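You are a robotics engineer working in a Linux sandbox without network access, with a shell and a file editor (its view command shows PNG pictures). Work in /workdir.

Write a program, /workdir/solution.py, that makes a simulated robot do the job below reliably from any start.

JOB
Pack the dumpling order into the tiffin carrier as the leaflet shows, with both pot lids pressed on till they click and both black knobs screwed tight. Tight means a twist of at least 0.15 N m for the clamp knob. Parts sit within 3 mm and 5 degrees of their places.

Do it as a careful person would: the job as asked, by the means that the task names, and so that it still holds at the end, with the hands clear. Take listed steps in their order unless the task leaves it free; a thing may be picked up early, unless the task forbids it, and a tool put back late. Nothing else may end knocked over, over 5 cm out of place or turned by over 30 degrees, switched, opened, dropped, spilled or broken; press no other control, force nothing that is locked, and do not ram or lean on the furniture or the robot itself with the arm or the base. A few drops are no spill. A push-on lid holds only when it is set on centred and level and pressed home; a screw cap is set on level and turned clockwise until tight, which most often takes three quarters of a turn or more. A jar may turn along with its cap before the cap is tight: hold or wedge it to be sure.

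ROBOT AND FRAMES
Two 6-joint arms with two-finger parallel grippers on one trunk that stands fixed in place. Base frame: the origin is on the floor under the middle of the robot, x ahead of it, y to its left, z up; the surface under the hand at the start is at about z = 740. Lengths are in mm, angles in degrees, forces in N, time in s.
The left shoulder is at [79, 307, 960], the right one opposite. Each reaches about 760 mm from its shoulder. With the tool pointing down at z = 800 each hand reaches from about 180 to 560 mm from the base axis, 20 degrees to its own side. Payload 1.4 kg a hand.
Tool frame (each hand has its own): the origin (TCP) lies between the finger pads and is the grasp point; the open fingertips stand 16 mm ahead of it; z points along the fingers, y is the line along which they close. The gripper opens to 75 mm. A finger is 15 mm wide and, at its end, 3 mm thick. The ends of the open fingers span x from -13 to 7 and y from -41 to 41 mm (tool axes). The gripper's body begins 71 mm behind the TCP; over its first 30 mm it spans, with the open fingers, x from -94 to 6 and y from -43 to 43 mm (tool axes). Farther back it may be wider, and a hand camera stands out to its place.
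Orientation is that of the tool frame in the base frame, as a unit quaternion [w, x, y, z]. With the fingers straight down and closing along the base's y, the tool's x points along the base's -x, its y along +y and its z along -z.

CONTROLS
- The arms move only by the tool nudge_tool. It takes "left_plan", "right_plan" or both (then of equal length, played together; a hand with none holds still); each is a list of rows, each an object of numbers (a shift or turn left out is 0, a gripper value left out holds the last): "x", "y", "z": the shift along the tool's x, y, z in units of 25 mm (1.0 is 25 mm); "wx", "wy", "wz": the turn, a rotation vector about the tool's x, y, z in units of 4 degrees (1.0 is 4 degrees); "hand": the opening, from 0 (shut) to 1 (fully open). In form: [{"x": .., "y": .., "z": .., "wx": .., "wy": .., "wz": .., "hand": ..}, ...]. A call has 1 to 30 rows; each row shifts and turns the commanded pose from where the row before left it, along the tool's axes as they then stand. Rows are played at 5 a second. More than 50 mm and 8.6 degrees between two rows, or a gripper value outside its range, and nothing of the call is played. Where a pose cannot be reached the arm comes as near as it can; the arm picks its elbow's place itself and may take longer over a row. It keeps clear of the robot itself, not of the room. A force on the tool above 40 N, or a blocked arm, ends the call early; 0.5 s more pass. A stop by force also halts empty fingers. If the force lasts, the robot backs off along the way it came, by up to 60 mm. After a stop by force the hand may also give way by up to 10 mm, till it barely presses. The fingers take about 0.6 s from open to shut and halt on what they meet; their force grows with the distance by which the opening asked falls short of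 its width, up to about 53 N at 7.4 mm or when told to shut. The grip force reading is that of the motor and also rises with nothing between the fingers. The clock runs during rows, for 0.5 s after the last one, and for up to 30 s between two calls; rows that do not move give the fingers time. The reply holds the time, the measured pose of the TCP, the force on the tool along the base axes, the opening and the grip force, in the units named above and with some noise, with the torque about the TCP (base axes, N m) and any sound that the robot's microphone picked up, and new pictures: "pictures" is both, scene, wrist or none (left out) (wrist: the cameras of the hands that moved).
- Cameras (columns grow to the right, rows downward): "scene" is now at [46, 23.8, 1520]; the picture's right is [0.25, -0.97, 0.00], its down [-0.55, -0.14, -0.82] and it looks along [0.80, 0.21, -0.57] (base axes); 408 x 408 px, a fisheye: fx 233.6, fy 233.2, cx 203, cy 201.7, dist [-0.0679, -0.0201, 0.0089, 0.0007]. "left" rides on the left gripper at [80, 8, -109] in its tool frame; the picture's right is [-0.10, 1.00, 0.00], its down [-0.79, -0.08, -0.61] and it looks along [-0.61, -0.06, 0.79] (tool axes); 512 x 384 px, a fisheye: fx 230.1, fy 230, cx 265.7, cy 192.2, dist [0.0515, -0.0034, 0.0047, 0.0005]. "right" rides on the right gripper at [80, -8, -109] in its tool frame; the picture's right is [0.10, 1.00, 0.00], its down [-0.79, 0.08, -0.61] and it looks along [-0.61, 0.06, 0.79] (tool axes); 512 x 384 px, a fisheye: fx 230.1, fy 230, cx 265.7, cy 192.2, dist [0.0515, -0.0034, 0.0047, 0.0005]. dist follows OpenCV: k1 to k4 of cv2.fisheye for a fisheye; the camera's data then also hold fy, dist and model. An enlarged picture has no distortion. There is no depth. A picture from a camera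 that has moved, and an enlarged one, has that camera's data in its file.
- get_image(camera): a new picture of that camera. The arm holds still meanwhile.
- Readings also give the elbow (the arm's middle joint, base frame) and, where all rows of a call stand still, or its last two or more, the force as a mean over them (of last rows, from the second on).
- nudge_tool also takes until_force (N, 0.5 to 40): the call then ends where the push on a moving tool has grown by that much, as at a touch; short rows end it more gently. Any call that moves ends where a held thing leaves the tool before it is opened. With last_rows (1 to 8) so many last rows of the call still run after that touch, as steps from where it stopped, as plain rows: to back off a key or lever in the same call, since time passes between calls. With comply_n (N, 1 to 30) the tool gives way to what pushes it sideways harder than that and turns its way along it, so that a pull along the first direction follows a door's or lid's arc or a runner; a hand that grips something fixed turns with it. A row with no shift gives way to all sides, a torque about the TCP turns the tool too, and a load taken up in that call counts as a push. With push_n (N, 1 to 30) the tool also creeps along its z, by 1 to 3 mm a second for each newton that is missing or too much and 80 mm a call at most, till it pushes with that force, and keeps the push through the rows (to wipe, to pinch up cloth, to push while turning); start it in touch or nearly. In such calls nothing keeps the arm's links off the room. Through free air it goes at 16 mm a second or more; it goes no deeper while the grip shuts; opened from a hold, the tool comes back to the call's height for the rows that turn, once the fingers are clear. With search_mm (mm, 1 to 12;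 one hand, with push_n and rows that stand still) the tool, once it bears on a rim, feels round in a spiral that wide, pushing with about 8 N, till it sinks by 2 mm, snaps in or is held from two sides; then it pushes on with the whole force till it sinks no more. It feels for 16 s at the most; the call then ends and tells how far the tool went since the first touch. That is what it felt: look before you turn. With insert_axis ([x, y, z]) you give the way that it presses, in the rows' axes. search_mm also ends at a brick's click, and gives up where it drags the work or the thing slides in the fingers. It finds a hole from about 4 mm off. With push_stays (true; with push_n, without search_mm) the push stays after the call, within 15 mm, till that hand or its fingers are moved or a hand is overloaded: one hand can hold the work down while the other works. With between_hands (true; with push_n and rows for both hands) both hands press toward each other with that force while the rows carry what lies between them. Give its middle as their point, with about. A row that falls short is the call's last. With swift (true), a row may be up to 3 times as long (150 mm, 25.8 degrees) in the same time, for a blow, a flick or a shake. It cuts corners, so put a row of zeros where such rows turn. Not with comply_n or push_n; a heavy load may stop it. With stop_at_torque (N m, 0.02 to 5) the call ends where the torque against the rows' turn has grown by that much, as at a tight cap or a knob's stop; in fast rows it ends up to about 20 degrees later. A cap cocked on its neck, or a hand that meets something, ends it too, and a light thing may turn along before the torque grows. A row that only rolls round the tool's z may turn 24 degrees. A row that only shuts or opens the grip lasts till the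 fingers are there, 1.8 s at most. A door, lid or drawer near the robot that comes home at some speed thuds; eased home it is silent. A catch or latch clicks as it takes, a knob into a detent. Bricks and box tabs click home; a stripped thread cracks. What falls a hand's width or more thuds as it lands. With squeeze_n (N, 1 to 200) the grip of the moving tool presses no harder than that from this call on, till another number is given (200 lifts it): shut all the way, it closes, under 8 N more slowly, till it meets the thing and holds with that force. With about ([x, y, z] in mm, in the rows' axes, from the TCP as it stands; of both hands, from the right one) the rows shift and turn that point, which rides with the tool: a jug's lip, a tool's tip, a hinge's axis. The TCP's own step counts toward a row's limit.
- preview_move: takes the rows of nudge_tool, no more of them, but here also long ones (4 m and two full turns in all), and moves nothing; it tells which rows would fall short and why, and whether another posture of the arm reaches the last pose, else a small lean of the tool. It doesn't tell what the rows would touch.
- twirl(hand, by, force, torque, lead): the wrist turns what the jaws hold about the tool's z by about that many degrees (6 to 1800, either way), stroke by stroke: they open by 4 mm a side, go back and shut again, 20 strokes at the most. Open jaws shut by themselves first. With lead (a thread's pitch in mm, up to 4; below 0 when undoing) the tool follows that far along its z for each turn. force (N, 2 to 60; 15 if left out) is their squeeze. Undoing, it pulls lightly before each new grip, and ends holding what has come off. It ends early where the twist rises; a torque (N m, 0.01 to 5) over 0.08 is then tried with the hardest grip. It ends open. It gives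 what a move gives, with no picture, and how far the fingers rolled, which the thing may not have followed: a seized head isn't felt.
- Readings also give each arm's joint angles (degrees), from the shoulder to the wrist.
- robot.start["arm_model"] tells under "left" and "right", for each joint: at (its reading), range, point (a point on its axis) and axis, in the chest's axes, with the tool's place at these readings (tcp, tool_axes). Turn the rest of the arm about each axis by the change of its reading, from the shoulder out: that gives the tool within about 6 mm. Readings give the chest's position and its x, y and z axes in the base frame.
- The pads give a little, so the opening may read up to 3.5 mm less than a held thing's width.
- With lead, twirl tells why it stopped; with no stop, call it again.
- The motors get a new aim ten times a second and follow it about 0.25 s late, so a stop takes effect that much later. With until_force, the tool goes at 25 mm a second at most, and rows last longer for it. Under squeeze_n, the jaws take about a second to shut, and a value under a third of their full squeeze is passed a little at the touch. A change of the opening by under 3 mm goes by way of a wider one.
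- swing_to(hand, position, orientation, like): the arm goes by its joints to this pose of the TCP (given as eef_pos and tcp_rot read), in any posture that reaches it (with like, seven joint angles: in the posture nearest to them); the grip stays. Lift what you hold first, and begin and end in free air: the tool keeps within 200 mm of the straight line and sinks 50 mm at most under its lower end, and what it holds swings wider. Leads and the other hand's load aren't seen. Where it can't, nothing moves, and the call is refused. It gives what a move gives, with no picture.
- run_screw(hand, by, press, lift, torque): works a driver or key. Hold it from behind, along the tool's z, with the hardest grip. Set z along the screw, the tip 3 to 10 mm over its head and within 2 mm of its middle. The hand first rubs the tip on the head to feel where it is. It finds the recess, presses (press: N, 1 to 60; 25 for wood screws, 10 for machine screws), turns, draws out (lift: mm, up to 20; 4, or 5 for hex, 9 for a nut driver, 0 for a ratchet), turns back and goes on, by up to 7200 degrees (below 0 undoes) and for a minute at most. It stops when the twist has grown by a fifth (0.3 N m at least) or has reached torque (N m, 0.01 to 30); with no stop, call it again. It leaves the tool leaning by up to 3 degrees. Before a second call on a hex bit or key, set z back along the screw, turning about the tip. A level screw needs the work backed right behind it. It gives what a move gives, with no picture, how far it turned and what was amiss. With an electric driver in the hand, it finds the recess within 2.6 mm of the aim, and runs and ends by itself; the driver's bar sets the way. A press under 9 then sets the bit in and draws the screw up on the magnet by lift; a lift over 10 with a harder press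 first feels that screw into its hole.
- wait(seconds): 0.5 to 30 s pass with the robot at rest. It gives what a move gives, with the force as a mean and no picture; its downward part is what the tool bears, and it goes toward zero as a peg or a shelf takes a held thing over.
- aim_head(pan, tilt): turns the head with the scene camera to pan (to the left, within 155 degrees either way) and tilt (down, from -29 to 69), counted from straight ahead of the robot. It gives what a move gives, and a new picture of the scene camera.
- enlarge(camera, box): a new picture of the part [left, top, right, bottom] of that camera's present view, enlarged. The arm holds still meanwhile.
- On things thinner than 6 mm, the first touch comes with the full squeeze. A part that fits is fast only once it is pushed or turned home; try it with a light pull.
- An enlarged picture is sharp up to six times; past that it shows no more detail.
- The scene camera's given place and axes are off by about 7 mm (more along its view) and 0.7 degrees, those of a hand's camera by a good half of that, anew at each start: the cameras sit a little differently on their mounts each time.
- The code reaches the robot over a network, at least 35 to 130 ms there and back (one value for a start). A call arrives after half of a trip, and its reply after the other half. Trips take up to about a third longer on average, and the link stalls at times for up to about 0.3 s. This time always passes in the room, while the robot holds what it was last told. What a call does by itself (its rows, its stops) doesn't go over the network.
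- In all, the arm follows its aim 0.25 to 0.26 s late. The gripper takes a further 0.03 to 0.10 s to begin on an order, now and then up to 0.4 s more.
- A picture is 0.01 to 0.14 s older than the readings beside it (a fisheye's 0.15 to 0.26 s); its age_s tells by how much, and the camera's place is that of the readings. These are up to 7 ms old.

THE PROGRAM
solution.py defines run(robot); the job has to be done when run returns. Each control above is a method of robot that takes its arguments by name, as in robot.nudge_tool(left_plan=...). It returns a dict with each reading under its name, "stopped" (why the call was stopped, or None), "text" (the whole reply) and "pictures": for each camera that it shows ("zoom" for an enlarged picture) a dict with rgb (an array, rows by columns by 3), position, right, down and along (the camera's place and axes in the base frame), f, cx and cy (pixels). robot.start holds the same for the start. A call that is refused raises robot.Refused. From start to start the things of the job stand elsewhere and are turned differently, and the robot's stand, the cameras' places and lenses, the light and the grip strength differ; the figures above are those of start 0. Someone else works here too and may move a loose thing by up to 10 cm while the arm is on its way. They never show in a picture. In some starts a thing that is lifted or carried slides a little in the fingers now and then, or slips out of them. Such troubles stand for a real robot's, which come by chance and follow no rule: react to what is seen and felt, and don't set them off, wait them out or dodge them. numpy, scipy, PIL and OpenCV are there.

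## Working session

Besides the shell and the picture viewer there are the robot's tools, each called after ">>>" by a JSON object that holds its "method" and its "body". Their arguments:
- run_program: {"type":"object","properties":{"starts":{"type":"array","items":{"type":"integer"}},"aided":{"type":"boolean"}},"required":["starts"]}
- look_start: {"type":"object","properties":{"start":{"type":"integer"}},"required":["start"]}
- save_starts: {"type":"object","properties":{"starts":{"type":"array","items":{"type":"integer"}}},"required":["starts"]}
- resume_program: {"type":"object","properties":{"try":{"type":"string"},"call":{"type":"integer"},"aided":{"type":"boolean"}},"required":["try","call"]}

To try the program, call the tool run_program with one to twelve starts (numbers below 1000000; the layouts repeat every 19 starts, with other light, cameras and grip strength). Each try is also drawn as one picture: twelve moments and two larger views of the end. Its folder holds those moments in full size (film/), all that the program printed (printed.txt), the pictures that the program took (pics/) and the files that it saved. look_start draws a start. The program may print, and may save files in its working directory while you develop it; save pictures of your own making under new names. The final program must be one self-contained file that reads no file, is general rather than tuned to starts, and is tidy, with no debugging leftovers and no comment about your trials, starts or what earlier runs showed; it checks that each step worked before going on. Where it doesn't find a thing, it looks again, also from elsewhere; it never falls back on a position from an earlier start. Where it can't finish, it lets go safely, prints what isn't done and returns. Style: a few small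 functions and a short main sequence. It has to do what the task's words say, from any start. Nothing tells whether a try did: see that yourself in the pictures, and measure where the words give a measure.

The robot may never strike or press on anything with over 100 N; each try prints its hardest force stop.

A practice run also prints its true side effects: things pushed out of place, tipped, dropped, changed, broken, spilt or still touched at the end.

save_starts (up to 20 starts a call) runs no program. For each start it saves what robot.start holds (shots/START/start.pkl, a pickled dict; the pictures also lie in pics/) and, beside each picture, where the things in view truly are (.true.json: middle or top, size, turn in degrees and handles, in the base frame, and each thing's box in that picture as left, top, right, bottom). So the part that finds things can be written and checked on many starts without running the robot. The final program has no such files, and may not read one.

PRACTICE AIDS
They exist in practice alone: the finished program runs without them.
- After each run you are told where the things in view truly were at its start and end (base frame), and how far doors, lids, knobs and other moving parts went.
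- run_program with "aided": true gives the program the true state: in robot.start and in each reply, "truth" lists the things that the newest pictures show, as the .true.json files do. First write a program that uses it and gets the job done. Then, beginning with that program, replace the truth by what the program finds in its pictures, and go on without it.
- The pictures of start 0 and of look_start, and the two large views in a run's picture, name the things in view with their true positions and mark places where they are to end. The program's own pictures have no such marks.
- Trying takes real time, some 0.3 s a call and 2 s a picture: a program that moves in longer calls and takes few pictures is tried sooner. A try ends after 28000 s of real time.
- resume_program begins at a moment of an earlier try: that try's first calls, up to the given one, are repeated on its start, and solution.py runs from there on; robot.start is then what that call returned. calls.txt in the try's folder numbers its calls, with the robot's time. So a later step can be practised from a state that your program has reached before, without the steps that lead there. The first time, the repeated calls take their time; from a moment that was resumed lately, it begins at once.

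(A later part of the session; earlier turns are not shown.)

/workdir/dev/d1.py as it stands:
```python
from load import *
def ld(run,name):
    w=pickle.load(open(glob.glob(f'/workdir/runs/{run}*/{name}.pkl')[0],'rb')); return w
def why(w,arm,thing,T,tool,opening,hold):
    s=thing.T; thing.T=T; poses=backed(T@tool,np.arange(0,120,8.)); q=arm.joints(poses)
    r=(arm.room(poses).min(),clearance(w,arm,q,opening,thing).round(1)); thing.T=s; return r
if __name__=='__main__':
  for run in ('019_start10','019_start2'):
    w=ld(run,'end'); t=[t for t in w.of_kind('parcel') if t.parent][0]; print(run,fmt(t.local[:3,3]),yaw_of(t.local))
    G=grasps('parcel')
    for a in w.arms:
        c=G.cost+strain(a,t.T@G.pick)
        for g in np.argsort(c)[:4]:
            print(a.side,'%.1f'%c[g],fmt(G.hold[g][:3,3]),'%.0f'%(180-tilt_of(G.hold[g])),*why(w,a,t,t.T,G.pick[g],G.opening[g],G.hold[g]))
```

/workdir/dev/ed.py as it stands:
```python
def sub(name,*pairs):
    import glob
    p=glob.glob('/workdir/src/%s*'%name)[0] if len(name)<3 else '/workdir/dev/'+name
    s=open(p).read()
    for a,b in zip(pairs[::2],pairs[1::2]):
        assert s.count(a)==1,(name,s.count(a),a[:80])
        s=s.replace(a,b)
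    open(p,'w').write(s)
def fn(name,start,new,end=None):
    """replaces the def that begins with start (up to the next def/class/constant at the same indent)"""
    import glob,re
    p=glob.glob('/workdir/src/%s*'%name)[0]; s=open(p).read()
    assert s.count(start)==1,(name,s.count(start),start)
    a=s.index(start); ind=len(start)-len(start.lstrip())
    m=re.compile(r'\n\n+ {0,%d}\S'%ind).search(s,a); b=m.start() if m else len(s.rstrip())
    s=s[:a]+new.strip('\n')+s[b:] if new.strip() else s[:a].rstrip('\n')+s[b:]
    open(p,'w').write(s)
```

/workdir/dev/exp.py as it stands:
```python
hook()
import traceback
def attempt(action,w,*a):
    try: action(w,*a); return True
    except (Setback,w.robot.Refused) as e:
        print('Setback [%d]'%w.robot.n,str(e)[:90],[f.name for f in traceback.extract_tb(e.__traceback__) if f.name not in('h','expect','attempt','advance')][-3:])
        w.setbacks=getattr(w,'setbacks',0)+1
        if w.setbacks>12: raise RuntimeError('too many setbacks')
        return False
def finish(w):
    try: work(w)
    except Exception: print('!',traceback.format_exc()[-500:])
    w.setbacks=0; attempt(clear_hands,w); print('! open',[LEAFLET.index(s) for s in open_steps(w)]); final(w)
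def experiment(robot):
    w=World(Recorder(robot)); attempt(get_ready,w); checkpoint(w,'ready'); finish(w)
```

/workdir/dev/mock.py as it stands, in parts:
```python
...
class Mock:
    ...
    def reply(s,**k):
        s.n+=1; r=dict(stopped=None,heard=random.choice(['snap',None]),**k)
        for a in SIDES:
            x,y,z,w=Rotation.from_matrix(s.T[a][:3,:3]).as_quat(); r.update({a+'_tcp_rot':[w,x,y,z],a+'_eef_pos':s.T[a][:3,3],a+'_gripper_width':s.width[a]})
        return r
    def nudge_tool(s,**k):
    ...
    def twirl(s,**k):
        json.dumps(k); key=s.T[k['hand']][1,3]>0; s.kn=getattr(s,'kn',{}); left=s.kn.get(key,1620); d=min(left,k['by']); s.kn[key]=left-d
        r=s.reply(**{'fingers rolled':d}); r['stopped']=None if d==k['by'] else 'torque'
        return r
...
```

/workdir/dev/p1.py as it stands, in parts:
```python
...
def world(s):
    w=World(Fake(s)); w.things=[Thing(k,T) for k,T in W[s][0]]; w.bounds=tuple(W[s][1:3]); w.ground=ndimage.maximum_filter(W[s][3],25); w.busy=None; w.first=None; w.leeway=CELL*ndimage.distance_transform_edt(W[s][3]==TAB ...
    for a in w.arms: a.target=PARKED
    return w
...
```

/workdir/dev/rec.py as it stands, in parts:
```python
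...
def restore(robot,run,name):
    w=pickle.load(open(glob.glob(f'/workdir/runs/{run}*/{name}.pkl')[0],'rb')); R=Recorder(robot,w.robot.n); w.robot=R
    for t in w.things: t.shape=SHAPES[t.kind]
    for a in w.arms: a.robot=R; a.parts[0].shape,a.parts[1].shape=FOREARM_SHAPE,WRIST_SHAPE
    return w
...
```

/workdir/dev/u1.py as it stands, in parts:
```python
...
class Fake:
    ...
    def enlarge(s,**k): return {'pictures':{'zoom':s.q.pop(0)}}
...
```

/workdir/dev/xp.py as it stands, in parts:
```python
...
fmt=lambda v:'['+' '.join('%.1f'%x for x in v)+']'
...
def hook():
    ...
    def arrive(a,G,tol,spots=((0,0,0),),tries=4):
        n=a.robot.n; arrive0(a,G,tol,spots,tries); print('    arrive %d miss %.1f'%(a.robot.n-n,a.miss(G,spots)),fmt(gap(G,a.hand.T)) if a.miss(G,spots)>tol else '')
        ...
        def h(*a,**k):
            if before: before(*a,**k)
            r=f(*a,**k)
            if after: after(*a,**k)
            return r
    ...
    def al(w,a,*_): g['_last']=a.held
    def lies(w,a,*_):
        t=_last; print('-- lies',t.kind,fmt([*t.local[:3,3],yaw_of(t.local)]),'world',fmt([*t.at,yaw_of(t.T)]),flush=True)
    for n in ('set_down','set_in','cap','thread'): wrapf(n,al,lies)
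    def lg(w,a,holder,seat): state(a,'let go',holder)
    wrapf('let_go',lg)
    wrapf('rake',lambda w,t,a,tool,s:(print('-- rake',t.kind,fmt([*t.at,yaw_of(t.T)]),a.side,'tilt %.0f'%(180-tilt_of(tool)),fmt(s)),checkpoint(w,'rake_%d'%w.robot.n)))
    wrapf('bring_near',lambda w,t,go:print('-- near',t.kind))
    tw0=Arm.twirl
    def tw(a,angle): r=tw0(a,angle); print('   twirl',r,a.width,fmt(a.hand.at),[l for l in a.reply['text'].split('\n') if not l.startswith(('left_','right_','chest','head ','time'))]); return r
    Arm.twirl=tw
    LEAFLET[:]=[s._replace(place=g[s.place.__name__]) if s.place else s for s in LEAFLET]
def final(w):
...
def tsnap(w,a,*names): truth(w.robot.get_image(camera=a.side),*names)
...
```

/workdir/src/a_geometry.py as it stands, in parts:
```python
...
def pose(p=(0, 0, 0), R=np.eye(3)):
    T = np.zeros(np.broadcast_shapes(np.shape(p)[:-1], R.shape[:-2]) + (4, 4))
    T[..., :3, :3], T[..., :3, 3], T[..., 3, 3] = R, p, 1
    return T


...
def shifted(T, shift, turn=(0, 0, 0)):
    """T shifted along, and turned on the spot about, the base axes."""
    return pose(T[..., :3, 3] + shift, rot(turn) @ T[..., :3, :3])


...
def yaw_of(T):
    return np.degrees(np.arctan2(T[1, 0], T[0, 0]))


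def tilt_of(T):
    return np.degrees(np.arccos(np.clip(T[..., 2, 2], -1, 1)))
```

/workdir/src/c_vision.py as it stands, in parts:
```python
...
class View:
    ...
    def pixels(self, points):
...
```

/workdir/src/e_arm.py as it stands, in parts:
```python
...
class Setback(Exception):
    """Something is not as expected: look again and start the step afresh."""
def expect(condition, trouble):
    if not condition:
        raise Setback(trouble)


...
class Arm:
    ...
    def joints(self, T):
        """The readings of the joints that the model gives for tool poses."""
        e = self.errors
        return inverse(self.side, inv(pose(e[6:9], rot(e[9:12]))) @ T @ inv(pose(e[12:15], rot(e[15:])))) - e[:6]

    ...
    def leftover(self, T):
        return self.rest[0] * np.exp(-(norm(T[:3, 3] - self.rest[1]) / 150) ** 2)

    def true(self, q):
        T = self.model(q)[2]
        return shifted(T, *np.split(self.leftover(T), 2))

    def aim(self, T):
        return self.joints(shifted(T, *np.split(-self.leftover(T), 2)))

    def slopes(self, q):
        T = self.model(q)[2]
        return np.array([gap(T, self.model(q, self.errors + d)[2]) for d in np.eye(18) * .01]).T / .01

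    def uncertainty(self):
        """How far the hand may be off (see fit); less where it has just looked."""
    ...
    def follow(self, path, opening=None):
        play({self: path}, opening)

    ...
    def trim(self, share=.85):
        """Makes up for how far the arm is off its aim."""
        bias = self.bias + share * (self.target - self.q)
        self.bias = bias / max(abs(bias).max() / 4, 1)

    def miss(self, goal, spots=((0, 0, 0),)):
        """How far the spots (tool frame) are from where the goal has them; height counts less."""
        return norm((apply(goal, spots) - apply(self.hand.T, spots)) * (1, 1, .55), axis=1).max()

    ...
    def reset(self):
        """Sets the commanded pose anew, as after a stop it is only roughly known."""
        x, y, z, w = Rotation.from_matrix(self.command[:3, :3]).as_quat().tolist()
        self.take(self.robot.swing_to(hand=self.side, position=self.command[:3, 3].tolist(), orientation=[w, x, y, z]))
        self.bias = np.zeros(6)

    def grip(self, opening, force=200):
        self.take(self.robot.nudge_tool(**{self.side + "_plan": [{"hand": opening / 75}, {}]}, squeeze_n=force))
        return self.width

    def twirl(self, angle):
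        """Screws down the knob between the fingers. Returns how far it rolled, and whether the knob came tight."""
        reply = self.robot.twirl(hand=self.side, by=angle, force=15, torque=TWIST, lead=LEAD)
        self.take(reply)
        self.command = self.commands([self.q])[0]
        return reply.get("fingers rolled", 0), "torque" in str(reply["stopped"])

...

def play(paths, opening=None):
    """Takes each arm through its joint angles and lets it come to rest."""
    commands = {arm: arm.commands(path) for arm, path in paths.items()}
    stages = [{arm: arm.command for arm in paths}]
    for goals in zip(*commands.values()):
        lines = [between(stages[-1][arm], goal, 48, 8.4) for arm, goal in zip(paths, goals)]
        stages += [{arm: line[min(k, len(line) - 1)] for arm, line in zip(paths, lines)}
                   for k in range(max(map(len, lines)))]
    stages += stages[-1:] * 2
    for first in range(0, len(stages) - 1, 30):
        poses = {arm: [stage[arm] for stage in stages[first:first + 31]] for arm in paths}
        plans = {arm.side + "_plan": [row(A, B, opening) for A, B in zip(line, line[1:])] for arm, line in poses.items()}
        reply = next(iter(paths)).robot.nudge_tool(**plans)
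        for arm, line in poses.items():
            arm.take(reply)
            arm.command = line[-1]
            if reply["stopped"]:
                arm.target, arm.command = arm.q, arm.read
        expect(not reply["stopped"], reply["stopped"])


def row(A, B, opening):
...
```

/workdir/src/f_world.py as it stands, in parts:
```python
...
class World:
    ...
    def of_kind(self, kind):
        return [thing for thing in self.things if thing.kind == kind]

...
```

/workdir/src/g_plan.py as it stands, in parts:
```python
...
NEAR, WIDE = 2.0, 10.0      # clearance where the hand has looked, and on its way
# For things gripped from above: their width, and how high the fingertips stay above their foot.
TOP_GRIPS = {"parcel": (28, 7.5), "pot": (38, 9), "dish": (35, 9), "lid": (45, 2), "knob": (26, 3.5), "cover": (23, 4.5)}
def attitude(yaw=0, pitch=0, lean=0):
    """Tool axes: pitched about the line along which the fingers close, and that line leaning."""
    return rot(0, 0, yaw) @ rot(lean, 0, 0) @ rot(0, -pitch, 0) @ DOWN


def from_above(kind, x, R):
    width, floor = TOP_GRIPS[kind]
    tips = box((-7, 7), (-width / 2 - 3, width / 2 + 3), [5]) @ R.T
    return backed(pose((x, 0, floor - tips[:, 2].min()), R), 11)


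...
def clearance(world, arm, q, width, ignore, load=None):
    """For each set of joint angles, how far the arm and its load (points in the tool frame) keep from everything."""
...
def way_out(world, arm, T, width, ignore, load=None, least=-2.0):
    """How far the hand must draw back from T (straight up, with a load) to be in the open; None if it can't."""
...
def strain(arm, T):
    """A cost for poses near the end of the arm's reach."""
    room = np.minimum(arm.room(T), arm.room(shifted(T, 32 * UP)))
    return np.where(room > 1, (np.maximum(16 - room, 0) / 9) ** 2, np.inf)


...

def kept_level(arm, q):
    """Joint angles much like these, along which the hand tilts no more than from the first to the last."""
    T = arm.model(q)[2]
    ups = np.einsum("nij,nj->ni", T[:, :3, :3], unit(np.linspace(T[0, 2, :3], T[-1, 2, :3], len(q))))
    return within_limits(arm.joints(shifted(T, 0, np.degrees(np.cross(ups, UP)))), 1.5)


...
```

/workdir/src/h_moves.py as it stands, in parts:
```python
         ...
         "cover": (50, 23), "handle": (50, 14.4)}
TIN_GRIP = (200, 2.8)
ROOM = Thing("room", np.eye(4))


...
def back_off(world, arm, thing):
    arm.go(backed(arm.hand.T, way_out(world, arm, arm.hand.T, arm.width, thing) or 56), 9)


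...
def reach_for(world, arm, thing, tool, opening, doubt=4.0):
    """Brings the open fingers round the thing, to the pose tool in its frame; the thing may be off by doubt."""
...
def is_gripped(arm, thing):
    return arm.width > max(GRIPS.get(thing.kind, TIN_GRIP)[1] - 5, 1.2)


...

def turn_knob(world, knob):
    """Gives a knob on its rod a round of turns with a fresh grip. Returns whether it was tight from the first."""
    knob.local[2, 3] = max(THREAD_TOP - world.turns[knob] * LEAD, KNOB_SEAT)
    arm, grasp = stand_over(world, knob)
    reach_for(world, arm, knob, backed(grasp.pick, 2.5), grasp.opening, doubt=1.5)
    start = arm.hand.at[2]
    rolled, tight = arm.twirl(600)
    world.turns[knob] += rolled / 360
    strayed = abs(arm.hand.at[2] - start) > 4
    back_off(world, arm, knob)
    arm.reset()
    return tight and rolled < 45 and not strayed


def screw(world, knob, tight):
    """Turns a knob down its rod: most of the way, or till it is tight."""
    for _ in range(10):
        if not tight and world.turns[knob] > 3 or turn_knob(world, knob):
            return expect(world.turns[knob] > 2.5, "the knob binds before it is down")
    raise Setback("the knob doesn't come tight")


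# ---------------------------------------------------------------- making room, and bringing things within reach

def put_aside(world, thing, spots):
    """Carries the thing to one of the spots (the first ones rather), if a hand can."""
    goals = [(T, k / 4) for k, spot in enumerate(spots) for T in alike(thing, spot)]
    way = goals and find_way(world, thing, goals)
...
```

```bash
cd /workdir/dev; cat > /tmp/e2.py <<'E'
import sys; sys.path.insert(0,'/workdir/dev')
from ed import *
fn('e','    def aim(self, T)','''    def aim(self, T):
        """The readings for a tool pose; past the wrist's limit the hand tilts about its fingertips."""
        T = shifted(T, *np.split(-self.leftover(T), 2))
        for _ in range(4):
            q = self.joints(T)
            T = shifted(T, 0, rot(0, 0, q[0]) @ (0, .6 * min(LIMITS[3, 1] + 1 - q[3], 0), 0))
        return q
''')
fn('e','    def twirl(self, angle)','''    def twist(self, poses):
        """Turns the hand clockwise through the poses. Returns how far it got, and whether the torque stopped it."""
        start = self.hand.T
        stopped = play({self: [self.aim(T) for T in poses]}, stop_at_torque=TWIST)
        return -gap(start, self.hand.T)[5], stopped
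''')
sub('e','def play(paths, opening=None):\n    """Takes each arm through its joint angles and lets it come to rest."""',
'def play(paths, opening=None, **stop):\n    """Takes each arm through its joint angles and lets it come to rest. Returns whether the stop asked for ended it."""',
'nudge_tool(**plans)','nudge_tool(**plans, **stop)',
'''        expect(not reply["stopped"], reply["stopped"])
''','''        if reply["stopped"]:
            expect(stop and "force" not in reply["stopped"], reply["stopped"])
            return True
    return False
''')
sub('g','''def kept_level(''','''def find_stroke(world, knob):
    """The arm and the tool poses, in the knob's frame, of the longest easy clockwise stroke."""
    options = []
    for arm, pitch in itertools.product(world.arms, (0, 8, 15)):
        holds = shifted(np.array([from_above("knob", 0, attitude(-yaw, pitch)) for yaw in range(0, 520, 8)]), 1.5 * UP)
        free = clearance(world, arm, arm.joints(knob.T @ holds), KNOB_OPENING, knob) > NEAR
        costs = np.where(free, strain(arm, knob.T @ holds), np.inf) + pitch / 15
        options += [(costs[k:k + count].max() + 60 / count, arm, holds[k:k + count])
                    for k in range(45) for count in (20, 16, 12, 8)]
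    for cost, arm, holds in sorted(options, key=lambda option: option[0]):
        if np.isfinite(cost) and way_out(world, arm, knob.T @ holds[0], KNOB_OPENING, knob):
            return arm, holds
    raise Setback("no hand gets at the knob")


def kept_level(''','''# For things gripped from above''','''KNOB_OPENING = 40.0
# For things gripped from above''')
fn('h','def turn_knob(','''def turn_knob(world, arm, knob, stroke):
    """One stroke and the way back. Returns whether the knob resisted from the first."""
    arm.grip(0, KNOB_SQUEEZE)
    expect(is_gripped(arm, knob), "the fingers missed the knob")
    angle, resisted = arm.twist(knob.T @ stroke[1:])
    world.turns[knob] += angle / 360
    arm.grip(KNOB_OPENING)
    arm.follow([arm.aim(T) for T in knob.T @ stroke[max(int(angle / 8), 0)::-1]])
    see(world, arm, knob, .4)
    knob.local[2, 3] = max(THREAD_TOP - world.turns[knob] * LEAD, KNOB_SEAT)
    if arm.miss(knob.T @ stroke[0]) > 1.5:
        arm.arrive(knob.T @ stroke[0], 1.2)
    return resisted and angle < 30
''')
fn('h','def screw(','''def screw(world, knob, tight):
    """Turns a knob down its rod: most of the way, or till it resists twice running."""
    arm, stroke = find_stroke(world, knob)
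    use(world, arm)
    reach_for(world, arm, knob, stroke[0], KNOB_OPENING, doubt=1.5)
    stops, most = 0, world.turns[knob] + 8 if tight else 3
    while stops < 2 and world.turns[knob] < most:
        stops = stops + 1 if turn_knob(world, arm, knob, stroke) else 0
    back_off(world, arm, knob)
    arm.reset()
    expect(stops == 2 or not tight, "the knob doesn't come tight")
    expect(world.turns[knob] > 2.5, "the knob binds before it is down")
''')
sub('h','TIN_GRIP = (200, 2.8)\n','TIN_GRIP = (200, 2.8)\nKNOB_SQUEEZE = 20\n')
sub('xp.py','''    tw0=Arm.twirl
    def tw(a,angle): r=tw0(a,angle); print('   twirl',r,a.width,fmt(a.hand.at),[l for l in a.reply['text'].split('\\n') if not l.startswith(('left_','right_','chest','head ','time'))]); return r
    Arm.twirl=tw''','''    tw0=Arm.twist
    def tw(a,poses):
        s=a.hand.at-poses[0][:3,3]; r=tw0(a,poses); print('   twist %s %.0f/%d %s'%(a.side[0],r[0],8*len(poses),r[1]),'w',a.width,fmt(s),fmt(a.hand.at-poses[0][:3,3]),'F',a.reply[a.side+'_wrist_force'],'M',a.reply[a.side+'_torque'],'t=%.0f'%a.robot.t); return r
    Arm.twist=tw''')
E
python3 /tmp/e2.py; cat > k6.py <<'E'
from d1 import *
for run,ck in(('029_start25','s18_735'),('029_start30','s18_873')):
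    w=ld(run,ck)
    for knob in w.of_kind('knob'):
        t=time.time(); arm,h=find_stroke(w,knob); print(arm.side,len(h),'%.0f'%(180-tilt_of(h[0])),arm.joints(knob.T@h[[0,len(h)//2,-1]]).round().tolist(),'%.1f'%(time.time()-t),way_out(w,arm,knob.T@h[0],40,knob))
    arm=w.arms[0]
    for z in (880,920,960):
        T=pose((470,85,z),DOWN); q=arm.aim(T); print(arm.joints(T).round(1),q.round(1),gap(T,arm.true(q)).round(1))
E
python3 k6.py; cp exp.py exp_full.py; cat >> exp.py <<'E'
def experiment(robot):
    w=restore(robot,'029_start30','s18_873')
    tk=globals()['turn_knob']
    def tk2(w,a,k,s):
        r=tk(w,a,k,s); print('   turns %.2f'%w.turns[k]); tsnap(w,a,'knob','handle'); return r
    globals()['turn_knob']=tk2
    finish(w)
E
sed -n 870,876p ../runs/029_start30/calls.txt | cut -c1-150
```

```text
right 20 8 [[28.0, 40.0, 67.0, 69.0, 7.0, -65.0], [25.0, 41.0, 65.0, 64.0, -2.0, 12.0], [23.0, 40.0, 68.0, 70.0, -9.0, 82.0]] 0.2 32.0
left 16 15 [[-28.0, 45.0, 60.0, 71.0, 12.0, -59.0], [-28.0, 42.0, 65.0, 61.0, -2.0, 4.0], [-28.0, 45.0, 59.0, 71.0, -14.0, 60.0]] 0.2 32.0
[-24.7  72.5  13.6  96.5  -1.3 -21. ] [-24.8  59.3  38.4  79.3  -1.1 -21.7] [ 0.  -0.  -0.  -2.5 -5.3  0. ]
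[-24.7  68.5  13.6 100.6  -1.3 -20.9] [-24.7  57.4  32.9  84.4  -1.1 -21.8] [ 0.  -0.  -0.  -3.6 -7.5  0.1]
[-24.6  64.6  13.6 104.4  -1.3 -20.9] [-24.6  45.2  46.3  75.2  -1.2 -21.8] [  0.   -0.   -0.   -7.  -14.7   0.1]
right 20 0 [[37.0, 27.0, 89.0, 62.0, -0.0, -101.0], [34.0, 39.0, 70.0, 69.0, -0.0, -24.0], [27.0, 38.0, 73.0, 68.0, -1.0, 42.0]] 0.2 32.0
left 20 8 [[-28.0, 31.0, 81.0, 63.0, 8.0, -69.0], [-32.0, 33.0, 79.0, 59.0, 1.0, 7.0], [-34.0, 31.0, 82.0, 63.0, -6.0, 77.0]] 0.2 32.0
[-26.2  63.1  30.9  84.7   1.3 -23.8] [-26.3  63.7  29.7  85.4   1.5 -23.9] [-0.  0. -0. -0.  0.  0.]
[-26.1  67.6  13.1  97.9   1.3 -23.8] [-26.3  52.1  41.6  78.4   1.5 -23.9] [ 0.  -0.   0.  -2.9 -6.   0. ]
[-26.1  63.7  13.1 101.9   1.3 -23.7] [-26.2  52.1  32.1  85.5   1.5 -23.8] [ 0.  -0.   0.  -4.  -8.1  0. ]
870 1398.2 s nudge_tool
871 1398.3 s get_image
872 1398.4 s enlarge
873 1398.5 s enlarge
874 1401.5 s nudge_tool
875 1401.6 s get_image
876 1403.6 s nudge_tool
```

>>> {"method": "resume_program", "body": {"try": "029_start30", "call": 873, "aided": true}}

```text
start 30: the program ran to its end; ended at 2011 s after 309 calls; force stops 0; side effects: none; picture: runs/030_start30/film.png
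truly, at the start (base frame, mm): carrier frame middle [603.0, 130.0, 815.0], turned -90.0 degrees; parcel tin middle [693.0, 406.0, 758.0], turned -90.0 degrees; steamed leaf parcel middle [476.0, 467.0, 748.0], turned 4.0 degrees; steamed leaf parcel middle [582.0, 549.0, 748.0], turned 165.0 degrees; steamed leaf parcel middle [456.0, 359.0, 748.0], turned -164.0 degrees; parcel tin middle [560.0, -160.0, 758.0], turned -98.0 degrees; steamed leaf parcel middle [434.0, 295.0, 748.0], turned -9.0 degrees; steamed leaf parcel middle [476.0, 212.0, 748.0], turned 3.0 degrees; steamed leaf parcel middle [467.0, 143.0, 748.0], turned -175.0 degrees; sauce tin middle [581.0, 368.0, 758.0], turned -91.0 degrees; sauce pot middle [481.0, 91.0, 751.0], turned -4.0 degrees; sauce pot middle [452.0, -52.0, 751.0], turned 76.0 degrees; chilli dish middle [440.0, 29.0, 750.0], turned -99.0 degrees; tin cover middle [692.0, -109.0, 747.0], turned -93.0 degrees; carrying handle middle [728.0, 136.0, 762.0], turned -91.0 degrees; sauce pot lid middle [437.0, -284.0, 745.0], turned -48.0 degrees
truly, at the end (base frame, mm): carrier frame middle [413.0, 1.0, 815.0], turned -90.0 degrees; parcel tin middle [413.0, 1.0, 765.0], turned 90.0 degrees; parcel tin middle [414.0, 0.0, 801.0], turned -90.0 degrees; sauce tin middle [413.0, 2.0, 837.0], turned -90.0 degrees; tin cover middle [413.0, 1.0, 862.0], turned -91.0 degrees; carrying handle middle [413.0, 0.0, 891.0], turned -91.0 degrees; clamp knob middle [413.0, 97.0, 882.0], turned -137.0 degrees; clamp knob middle [412.0, -95.0, 881.0], turned -47.0 degrees
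! open []
t=2011 calls 1182
```

```bash
cd /workdir/runs/030_start30; cut -c1-190 log.txt | grep -v "T carrying" | head -190
```

```text
== step 18 knob 96.0 [873] t=1398
[875] reach_for_see 0.67 l [0.2 0.6 0.0 -0.2 0.6 0.4] | knob 0.62 [0.0 0.0 -1.0 -0.0 0.0 -0.0]
    arrive 1 miss 1.2 
[877] reach_for_see 0.63 l [0.1 -0.1 -0.4 0.1 -0.1 0.0] | knob 0.65 [0.0 0.0 -0.1 -0.0 -0.0 -0.0]
   twist l 152/152 False w 24.8 [-0.2 0.7 -3.5] [2.0 2.8 -3.6] F [1.2, -0.4, -1.9] M [-0.04, 0.01, 0.05] t=1413
[883] turn_knob_see 0.63 l [-1.2 -2.1 -0.3 -0.0 0.1 -0.4] | knob 0.69 [-0.0 -0.0 0.0 0.0 -0.0 -0.0]
    arrive 1 miss 1.0 
   turns 0.42
   twist l 152/152 False w 24.8 [0.0 0.0 -3.4] [1.0 0.2 -3.5] F [3.5, -1.7, -2.1] M [0.03, 0.06, 0.05] t=1429
[890] turn_knob_see 0.64 l [-0.2 -0.1 0.5 -0.1 -0.0 -0.1] | knob 0.73 [-0.0 0.0 -0.5 -0.0 0.0 -0.0]
    arrive 1 miss 0.4 
   turns 0.84
   twist l 152/152 False w 24.8 [-0.3 -0.2 -4.5] [0.6 -0.8 -4.3] F [0.9, -1.7, 0.0] M [-0.03, 0.09, 0.01] t=1444
[897] turn_knob_see 0.64 l [0.2 -0.0 -0.6 0.0 0.1 -0.1] | knob 0.69 [-0.0 0.0 -0.5 -0.0 -0.0 -0.0]
    arrive 3 miss 0.5 
   turns 1.27
   twist l 152/152 False w 24.8 [0.2 0.0 -1.6] [0.6 -0.7 -1.9] F [1.8, -1.3, -1.3] M [0.0, 0.17, 0.01] t=1463
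[906] turn_knob_see 0.64 l [0.1 0.3 0.4 -0.0 -0.1 0.0] | knob 0.67 [-0.0 0.0 -0.5 -0.0 -0.0 -0.0]
    arrive 1 miss 1.0 
   turns 1.69
   twist l 152/152 False w 24.8 [-0.7 -0.8 -2.3] [0.6 -0.5 -2.2] F [1.8, -0.3, -1.3] M [-0.02, 0.04, -0.01] t=1479
[913] turn_knob_see 0.65 l [-0.0 -0.1 0.1 -0.0 0.1 -0.1] | knob 0.71 [-0.0 0.0 -0.4 -0.0 0.0 -0.0]
    arrive 2 miss 1.0 
   turns 2.11
   twist l 152/152 False w 24.8 [0.6 0.5 -4.0] [1.0 -0.2 -4.2] F [0.6, -0.5, -0.5] M [0.01, 0.03, -0.01] t=1496
[921] turn_knob_see 0.64 l [-0.4 0.0 0.5 0.0 -0.1 -0.2] | knob 0.62 [-0.0 0.0 -0.3 -0.0 -0.0 -0.0]
    arrive 1 miss 0.7 
   turns 2.53
   twist l 152/152 False w 24.8 [-0.2 -0.0 -2.8] [0.7 0.0 -2.9] F [1.6, -1.4, -0.2] M [-0.02, 0.1, 0.02] t=1512
[928] turn_knob_see 0.65 l [-0.5 -0.2 0.4 0.1 -0.1 -0.1] | knob 0.69 [0.0 0.0 -0.2 -0.0 0.0 -0.0]
    arrive 2 miss 0.7 
   turns 2.96
   twist l 152/152 False w 24.8 [0.5 0.8 -3.0] [0.0 -0.8 -3.1] F [-0.2, -0.1, -0.8] M [-0.03, -0.15, 0.02] t=1529
[936] turn_knob_see 0.68 l [0.4 0.1 0.2 -0.1 0.0 0.1] | knob 0.62 [0.0 0.0 -0.1 -0.0 0.0 -0.0]
   turns 3.38
== step 19 knob -96.0 [939] t=1539
[944] reach_for_see 0.61 r [-0.1 0.8 -0.3 -0.1 0.1 -0.4] | knob 0.50 [-0.0 0.0 -0.3 -0.0 -0.0 0.0]
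    arrive 1 miss 0.7 
[946] reach_for_see 0.63 r [-0.3 0.2 -0.1 0.1 -0.0 0.0] | knob 0.44 [-0.0 0.0 0.1 -0.0 -0.0 -0.0]
    arrive 1 miss 1.3 
   twist r 152/152 False w 24.8 [-0.5 -0.4 -2.8] [1.2 -1.3 -2.3] F [1.2, 0.5, 0.2] M [0.19, 0.04, -0.02] t=1565
[953] turn_knob_see 0.67 r [-1.4 1.8 -0.6 -0.1 0.1 0.1] | knob 0.54 [-0.0 0.0 -0.1 -0.0 -0.0 0.0]
    arrive 1 miss 0.5 
   turns 0.42
   twist r 152/152 False w 24.8 [-0.7 0.3 -1.9] [-0.8 -0.0 -1.5] F [-0.1, 0.0, -1.1] M [0.11, -0.03, 0.0] t=1580
[960] turn_knob_see 0.69 r [0.3 -0.0 -0.1 0.1 -0.0 -0.0] | knob 0.64 [-0.0 0.0 -0.1 -0.0 -0.0 0.0]
   turns 0.84
   twist r 152/152 False w 24.8 [0.0 -0.3 1.3] [-0.2 -0.1 1.5] F [0.9, 1.1, 0.8] M [0.03, -0.01, -0.02] t=1593
[966] turn_knob_see 0.66 r [0.2 -0.0 0.1 -0.1 -0.1 -0.2] | knob 0.54 [-0.0 0.0 -0.2 -0.0 -0.0 0.0]
   turns 1.26
   twist r 151/152 False w 24.8 [-0.4 0.1 3.3] [0.4 -0.4 3.1] F [-3.0, -1.2, 0.2] M [-0.05, -0.05, 0.06] t=1607
[972] turn_knob_see 0.63 r [0.1 -0.8 0.1 0.2 0.0 -0.0] | knob 0.60 [-0.0 0.0 -0.1 -0.0 -0.0 0.0]
   turns 1.68
   twist r 152/152 False w 24.8 [-0.3 -1.1 2.2] [0.5 -1.0 2.5] F [1.2, -0.2, 0.7] M [0.1, 0.04, -0.01] t=1620
[978] turn_knob_see 0.63 r [0.0 0.7 -0.3 -0.1 -0.0 0.1] | knob 0.51 [-0.0 0.0 -0.1 -0.0 -0.0 -0.0]
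    arrive 1 miss 1.0 
   turns 2.11
   twist r 152/152 False w 24.8 [-0.4 0.0 -2.4] [1.1 -0.4 -1.8] F [-0.6, 0.2, 0.2] M [0.05, 0.02, 0.01] t=1636
[985] turn_knob_see 0.67 r [-0.7 0.1 0.1 -0.1 0.0 -0.1] | knob 0.51 [-0.0 0.0 -0.2 -0.0 -0.0 0.0]
   turns 2.53
   twist r 151/152 False w 24.8 [-0.7 -0.1 2.2] [0.2 -0.1 2.3] F [0.0, 0.5, 1.1] M [0.01, 0.05, -0.02] t=1650
[991] turn_knob_see 0.67 r [0.0 0.8 -0.6 -0.1 0.1 -0.1] | knob 0.64 [-0.0 -0.0 -0.1 0.0 -0.0 -0.0]
    arrive 2 miss 0.9 
   turns 2.95
   twist r 152/152 False w 24.8 [0.5 -1.0 -2.8] [-1.1 0.9 -1.8] F [1.8, 0.5, -0.6] M [0.18, 0.07, 0.07] t=1667
[999] turn_knob_see 0.68 r [-0.2 -0.8 0.5 0.1 0.0 0.1] | knob 0.60 [-0.0 0.0 -0.1 -0.0 -0.0 0.0]
    arrive 2 miss 0.5 
   turns 3.37
   twist r 151/152 False w 24.8 [0.7 -1.2 -1.5] [-1.4 -0.1 -1.3] F [1.1, 1.7, -1.2] M [-0.09, 0.0, 0.02] t=1684
[1007] turn_knob_see 0.65 r [0.1 0.4 0.0 -0.1 0.0 0.1] | knob 0.67 [-0.0 0.0 -0.2 0.0 -0.0 0.0]
    arrive 1 miss 0.8 
   turns 3.79
   twist r 152/152 False w 24.8 [-0.2 -0.3 -1.2] [-0.1 0.5 -0.9] F [1.0, 0.5, -1.1] M [0.21, 0.03, 0.0] t=1699
[1014] turn_knob_see 0.63 r [0.1 -0.1 0.2 0.1 0.1 0.0] | knob 0.59 [-0.0 -0.0 -0.2 0.0 -0.0 -0.0]
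    arrive 2 miss 1.1 
   turns 4.21
   twist r 152/152 False w 24.8 [-0.7 0.2 -3.7] [0.5 0.3 -3.1] F [1.6, 0.7, 0.5] M [0.18, 0.01, 0.01] t=1716
[1022] turn_knob_see 0.68 r [0.2 -0.3 0.3 -0.0 -0.1 -0.0] | knob 0.62 [-0.0 -0.0 -0.2 0.0 -0.0 -0.0]
    arrive 2 miss 0.7 
   turns 4.63
   twist r 152/152 False w 24.8 [-0.1 -0.6 -1.7] [0.4 -0.4 -1.4] F [0.8, 0.2, 0.6] M [0.2, -0.01, 0.02] t=1733
[1030] turn_knob_see 0.63 r [0.3 0.2 0.3 -0.1 0.2 -0.0] | knob 0.66 [-0.0 0.0 -0.2 -0.0 -0.0 -0.0]
    arrive 1 miss 0.7 
   turns 5.05
   twist r 152/152 False w 24.8 [0.7 -0.8 -0.7] [0.3 0.2 -0.3] F [-0.5, -0.2, -0.9] M [0.19, 0.02, -0.02] t=1748
[1037] turn_knob_see 0.65 r [-0.6 0.4 -0.4 0.1 -0.2 0.0] | knob 0.64 [-0.0 -0.0 -0.4 0.0 -0.0 -0.0]
    arrive 2 miss 0.6 
   turns 5.48
   twist r 152/152 False w 24.8 [1.4 -0.5 -1.0] [-1.5 0.3 -0.2] F [-0.2, 1.8, -0.8] M [-0.06, 0.04, 0.02] t=1765
[1045] turn_knob_see 0.63 r [-0.4 0.1 -0.6 -0.1 -0.1 -0.1] | knob 0.64 [-0.0 -0.0 -0.5 0.0 -0.0 -0.0]
    arrive 2 miss 0.6 
   turns 5.90
   twist r 151/152 False w 24.8 [0.7 -0.9 -1.7] [-1.8 0.7 -1.4] F [0.9, -0.2, -0.7] M [0.08, 0.06, 0.01] t=1782
[1053] turn_knob_see 0.67 r [-0.1 -0.0 0.4 -0.0 0.1 -0.0] | knob 0.62 [-0.0 -0.0 -0.7 0.0 -0.0 0.0]
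   turns 6.32
   [1056] stopped: stopped in row 6 (right hand): the torque grew by the amount asked; the commanded pose is now the measured one
   twist r 42/152 True w 24.8 [0.6 -0.4 -0.3] [0.1 -0.9 -0.5] F [0.7, 0.9, 1.2] M [0.0, -0.05, -0.12] t=1794
[1059] turn_knob_see 0.72 r [-0.3 0.0 0.3 -0.1 0.3 -0.1] | knob 0.64 [-0.0 -0.0 -0.7 0.0 -0.0 -0.0]
    arrive 3 miss 0.8 
   turns 6.43
   [1065] stopped: stopped in row 4 (right hand): the torque grew by the amount asked; the commanded pose is now the measured one
   twist r 24/152 True w 24.8 [0.9 -1.2 -2.3] [-1.1 1.1 -2.5] F [-0.2, 1.5, 0.4] M [-0.08, -0.04, -0.06] t=1807
[1068] turn_knob_see 0.69 r [0.3 -0.4 0.2 -0.0 -0.1 -0.0] | knob 0.57 [-0.0 -0.0 -0.7 0.0 -0.0 0.0]
   turns 6.50
   [1071] stopped: stopped in row 10 (right hand): the torque grew by the amount asked; the commanded pose is now the measured on
   twist r 63/152 True w 24.8 [-0.7 -0.4 1.2] [0.2 2.7 1.5] F [1.1, 1.1, 3.8] M [0.01, 0.01, -0.08] t=1816
[1074] turn_knob_see 0.72 r [0.4 -0.1 -0.1 -0.1 0.3 0.0] | knob 0.66 [-0.0 -0.0 -0.6 0.0 -0.0 0.0]
   turns 6.68
   [1077] stopped: stopped in row 3 (right hand): the torque grew by the amount asked; the commanded pose is now the measured one
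   twist r 10/152 True w 24.8 [-0.0 -0.1 0.2] [-0.9 1.7 0.1] F [-0.3, 0.8, 3.0] M [0.02, -0.05, -0.09] t=1824
[1080] turn_knob_see 0.72 r [-0.4 0.4 0.2 0.1 0.1 0.1] | knob 0.57 [-0.0 -0.0 -0.5 0.0 -0.0 -0.0]
   turns 6.70
   [1083] stopped: stopped in row 3 (right hand): the torque grew by the amount asked; the commanded pose is now the measured one
   twist r 12/152 True w 24.8 [-1.1 0.1 0.1] [-1.0 1.5 -0.2] F [-2.0, -0.4, 0.9] M [-0.04, -0.11, 0.0] t=1830
[1086] turn_knob_see 0.72 r [0.2 -0.4 -0.1 0.0 -0.1 -0.0] | knob 0.60 [-0.0 -0.0 -0.6 0.0 -0.0 -0.0]
   turns 6.74
== step 20 knob 96.0 [1089] t=1836
[1094] reach_for_see 0.73 l [1.2 2.3 -0.0 -0.2 -0.0 0.0] | knob 0.65 [0.0 0.0 0.2 -0.0 0.0 -0.0]
    arrive 1 miss 0.9 
[1096] reach_for_see 0.77 l [0.3 0.2 -0.3 0.1 0.1 -0.0] | knob 0.62 [0.0 0.0 0.1 -0.0 0.0 0.0]
   twist l 152/152 False w 24.8 [-0.0 1.3 -4.3] [1.7 2.3 -4.3] F [2.0, -1.5, -1.3] M [0.0, 0.0, 0.01] t=1862
[1102] turn_knob_see 0.74 l [-1.0 -2.5 -0.6 0.1 -0.3 -0.3] | knob 0.67 [0.0 0.0 -0.3 -0.0 0.0 0.0]
    arrive 1 miss 0.6 
   turns 3.80
   twist l 152/152 False w 24.8 [1.2 1.1 -2.8] [1.0 -0.5 -3.0] F [0.0, -0.1, -0.9] M [-0.01, -0.16, 0.06] t=1878
[1109] turn_knob_see 0.81 l [-0.3 0.5 -0.0 0.1 -0.2 -0.1] | knob 0.82 [0.0 0.0 -0.3 -0.0 0.0 0.0]
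    arrive 1 miss 0.9 
   turns 4.22
   twist l 152/152 False w 24.8 [0.5 0.9 -4.1] [0.7 0.0 -4.2] F [0.2, -1.2, -0.2] M [-0.01, -0.2, 0.05] t=1896
[1116] turn_knob_see 0.80 l [-0.3 -0.7 0.3 -0.1 0.0 0.0] | knob 0.88 [0.0 0.0 -0.2 -0.0 0.0 0.0]
   turns 4.64
   twist l 152/152 False w 24.8 [-0.1 0.5 2.1] [0.9 0.0 1.6] F [1.1, -1.9, 0.4] M [0.07, 0.16, 0.13] t=1910
[1122] turn_knob_see 0.80 l [0.0 0.5 0.0 0.0 -0.0 0.0] | knob 0.80 [0.0 0.0 -0.3 -0.0 0.0 0.0]
    arrive 2 miss 0.4 
   turns 5.06
   [1127] stopped: stopped in row 13 (left hand): the torque grew by the amount asked; the commanded pose is now the measured one
   twist l 80/152 True w 24.8 [0.3 0.7 -2.8] [0.7 0.5 -3.3] F [0.4, 1.7, -0.8] M [-0.14, 0.08, -0.15] t=1926
[1130] turn_knob_see 0.70 l [0.3 0.5 -0.2 -0.1 0.1 0.1] | knob 0.88 [0.0 0.0 -0.4 -0.0 0.0 -0.0]
    arrive 2 miss 1.2 
   turns 5.29
   [1135] stopped: stopped in row 6 (left hand): the torque grew by the amount asked; the commanded pose is now the measured one
   twist l 27/152 True w 24.8 [-0.3 0.4 -3.4] [0.4 0.6 -3.3] F [-0.6, 0.9, 1.7] M [-0.02, -0.06, -0.15] t=1939
[1138] turn_knob_see 0.76 l [0.3 -1.3 0.2 0.0 -0.1 -0.1] | knob 0.87 [0.0 0.0 -0.5 -0.0 0.0 0.0]
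    arrive 1 miss 1.1 
   turns 5.36
   [1142] stopped: stopped in row 12 (left hand): the torque grew by the amount asked; the commanded pose is now the measured one
   twist l 82/152 True w 24.8 [0.2 -0.6 -4.4] [1.5 -1.0 -4.0] F [1.1, -0.1, -0.8] M [-0.09, 0.08, -0.03] t=1951
[1145] turn_knob_see 0.76 l [-0.6 0.7 -0.1 0.0 0.0 0.0] | knob 0.89 [0.0 0.0 -0.5 -0.0 0.0 0.0]
    arrive 4 miss 1.5 [1.0 -0.4 1.9 -0.2 -0.2 -0.0]
   turns 5.59
   [1152] stopped: stopped in row 6 (left hand): the torque grew by the amount asked; the commanded pose is now the measured one
   twist l 26/152 True w 24.8 [-0.1 0.5 -0.6] [1.2 0.9 0.1] F [1.9, -1.1, 1.1] M [0.07, 0.11, -0.08] t=1967
[1155] turn_knob_see 0.72 l [0.3 -0.2 0.1 -0.1 -0.0 -0.1] | knob 0.83 [-0.0 0.0 -0.5 -0.0 0.0 -0.0]
   turns 5.66
   twist l 152/152 False w 24.8 [-0.1 0.6 2.0] [1.5 1.7 2.0] F [0.4, 0.1, -0.3] M [-0.01, -0.11, 0.06] t=1979
[1161] turn_knob_see 0.83 l [-0.2 0.1 0.3 0.1 -0.0 0.0] | knob 0.87 [-0.0 0.0 -0.6 -0.0 -0.0 0.0]
   turns 6.08
   [1164] stopped: stopped in row 4 (left hand): the torque grew by the amount asked; the commanded pose is now the measured one
   twist l 7/152 True w 24.8 [-0.2 0.4 2.6] [-0.9 -1.3 2.7] F [0.5, -0.5, 1.0] M [-0.08, 0.02, -0.09] t=1989
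[1167] turn_knob_see 0.77 l [0.4 1.2 0.3 0.1 0.2 0.0] | knob 0.79 [0.0 0.0 -0.5 -0.0 0.0 0.0]
    arrive 2 miss 0.4 
   turns 6.10
   [1172] stopped: stopped in row 3 (left hand): the torque grew by the amount asked; the commanded pose is now the measured one
   twist l 10/152 True w 24.8 [-0.5 0.2 -2.0] [0.1 0.8 -1.5] F [0.2, -0.1, 0.9] M [-0.06, -0.05, -0.1] t=1999
[1175] turn_knob_see 0.79 l [-0.1 -0.7 -0.2 -0.0 -0.1 -0.0] | knob 0.89 [-0.0 0.0 -0.5 -0.0 0.0 0.0]
   turns 6.13
! open []
t=2011 calls 1182
   blue tin [404.7 0.1 747.0 -91.2] [0.0 0.0 7.0 180.0]
   yellow tin [404.7 0.1 783.0 88.8] [0.0 0.0 43.0 0.0]
   red tin [404.7 0.1 819.0 88.8] [0.0 0.0 79.0 0.0]
   parcel [403.1 -48.5 751.0 -1.2] [48.7 -0.5 4.0 90.0]
   parcel [403.2 0.3 751.0 178.0] [-0.1 -1.5 4.0 -90.8]
   parcel [404.3 49.5 751.0 -1.9] [-49.4 -1.4 4.0 89.3]
   parcel [404.8 -49.2 787.0 -1.5] [-49.3 -1.2 4.0 -90.3]
   parcel [405.2 1.9 787.0 177.5] [1.8 -0.5 4.0 88.7]
   parcel [407.3 49.7 787.0 -0.9] [49.6 -1.6 4.0 -89.7]
   pot [403.0 -53.9 823.0 88.8] [-54.0 0.5 4.0 0.0]
   pot [405.5 54.7 823.0 -61.2] [54.5 0.3 4.0 -150.0]
   dish [403.7 -0.7 823.0 -121.2] [-0.8 1.0 4.0 150.0]
   lid [402.4 -54.1 839.0 88.8] [-54.3 1.1 20.0 0.0]
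   lid [401.5 54.4 839.0 -31.2] [54.2 4.3 20.0 -120.0]
   handle [404.7 0.1 869.0 88.8] [0.0 0.0 129.0 0.0]
   frame [404.7 0.1 740.0 88.8] [404.7 0.1 740.0 88.8]
   knob [402.7 -95.8 874.0 -91.2] [-96.0 -0.0 134.0 -180.0]
   knob [406.7 96.1 874.0 58.8] [96.0 0.0 134.0 -30.0]
   cover [404.7 0.1 855.0 88.8] [0.0 0.0 115.0 0.0]
```

```bash
cd /workdir/dev; cp exp_full.py exp.py; cat >> exp.py <<'E'
def tk(w,a,knob):
    m=a.whole.pixels(knob.at+10*UP); r=w.robot.enlarge(camera=a.side,box=[int(v) for v in (m[0]-32,m[1]-32,m[0]+32,m[1]+32)])
    T=r.get('truth') or []
    k=min([t for t in T if 'knob' in t['name']],key=lambda t:norm(t['centre'][:2]-knob.at[:2]),default=None); h=[t for t in T if 'handle' in t['name']]
    return (k and (k['centre'],k['yaw'],k.get('tilt')),h and (h[0]['centre'],h[0]['yaw'],h[0].get('tilt')),len(T))
def fast(w,knob,n):
    a,S=find_stroke(w,knob); use(w,a); reach_for(w,a,knob,S[0],KNOB_OPENING,doubt=1.5)
    for i in range(n):
        a.grip(0,20); a.follow([a.aim(T) for T in knob.T@S[1:]]); M=a.reply[a.side+'_torque']; z=a.hand.at-(knob.T@S[0])[:3,3]
        if i<3 or i>n-4: print('stroke',i,M,fmt(z),tk(w,a,knob),'t=%.0f'%w.robot.t,time.strftime('%X'))
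        back(w,a,knob,S,i==0)
    return a,S
def back(w,a,knob,S,look=False):
    a.grip(KNOB_OPENING); a.follow([a.aim(T) for T in knob.T@S[::-1]])
    if look: see(w,a,knob,.4)
    if a.miss(knob.T@S[0])>2: a.trim(.6); a.follow([a.aim(knob.T@S[0])])
def experiment(robot):
    w=restore(robot,'029_start30','s18_873')
    A,B=sorted(w.of_kind('knob'),key=lambda k:k.local[0,3])
    B.local[2,3]=137; a,S=fast(w,B,8); back_off(w,a,B)
    A.local[2,3]=136.5; a,S=fast(w,A,11); A.local[2,3]=134; back(w,a,A,S,True)
    for force in (20,20,20,20,20,20,20,10,35,53):
        a.grip(0,force); print('force',force,fmt(a.hand.at-(A.T@S[0])[:3,3]),a.reply[a.side+'_gripper_force'],a.reply[a.side+'_torque'])
        for k in range(1,20 if force==20 else 9,4):
            a.follow([a.aim(T) for T in A.T@S[k:k+4]]); print('   ',k,'yaw %.0f'%yaw_of(a.hand.T),a.reply[a.side+'_torque'],a.reply[a.side+'_wrist_force'],tk(w,a,A))
        back(w,a,A,S)
    for force in (35,35):
        a.grip(0,force); a.twist(A.T@S[1:]); print('   ',tk(w,a,A)); back(w,a,A,S)
    back_off(w,a,A)
E
```

```text
(no output)
```

>>> {"method": "resume_program", "body": {"try": "029_start30", "call": 873, "aided": true}}

```text
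start 30: the program ran to its end; ended at 1898 s after 243 calls; force stops 0; side effects: none; picture: runs/031_start30/film.png
truly, at the start (base frame, mm): carrier frame middle [603.0, 130.0, 815.0], turned -90.0 degrees; parcel tin middle [693.0, 406.0, 758.0], turned -90.0 degrees; steamed leaf parcel middle [476.0, 467.0, 748.0], turned 4.0 degrees; steamed leaf parcel middle [582.0, 549.0, 748.0], turned 165.0 degrees; steamed leaf parcel middle [456.0, 359.0, 748.0], turned -164.0 degrees; parcel tin middle [560.0, -160.0, 758.0], turned -98.0 degrees; steamed leaf parcel middle [434.0, 295.0, 748.0], turned -9.0 degrees; steamed leaf parcel middle [476.0, 212.0, 748.0], turned 3.0 degrees; steamed leaf parcel middle [467.0, 143.0, 748.0], turned -175.0 degrees; sauce tin middle [581.0, 368.0, 758.0], turned -91.0 degrees; sauce pot middle [481.0, 91.0, 751.0], turned -4.0 degrees; sauce pot middle [452.0, -52.0, 751.0], turned 76.0 degrees; chilli dish middle [440.0, 29.0, 750.0], turned -99.0 degrees; tin cover middle [692.0, -109.0, 747.0], turned -93.0 degrees; carrying handle middle [728.0, 136.0, 762.0], turned -91.0 degrees; sauce pot lid middle [437.0, -284.0, 745.0], turned -48.0 degrees
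truly, at the end (base frame, mm): carrier frame middle [406.0, 3.0, 815.0], turned -94.0 degrees; parcel tin middle [406.0, 3.0, 765.0], turned 85.0 degrees; parcel tin middle [406.0, 2.0, 801.0], turned -94.0 degrees; sauce tin middle [406.0, 4.0, 837.0], turned -94.0 degrees; tin cover middle [406.0, 4.0, 862.0], turned -95.0 degrees; carrying handle middle [405.0, 2.0, 892.0], turned -94.0 degrees; clamp knob middle [413.0, 99.0, 884.0], turned -86.0 degrees; clamp knob middle [398.0, -93.0, 881.0], turned -158.0 degrees; meal drawer middle [484.0, -485.0, 756.0], turned -86.0 degrees
```

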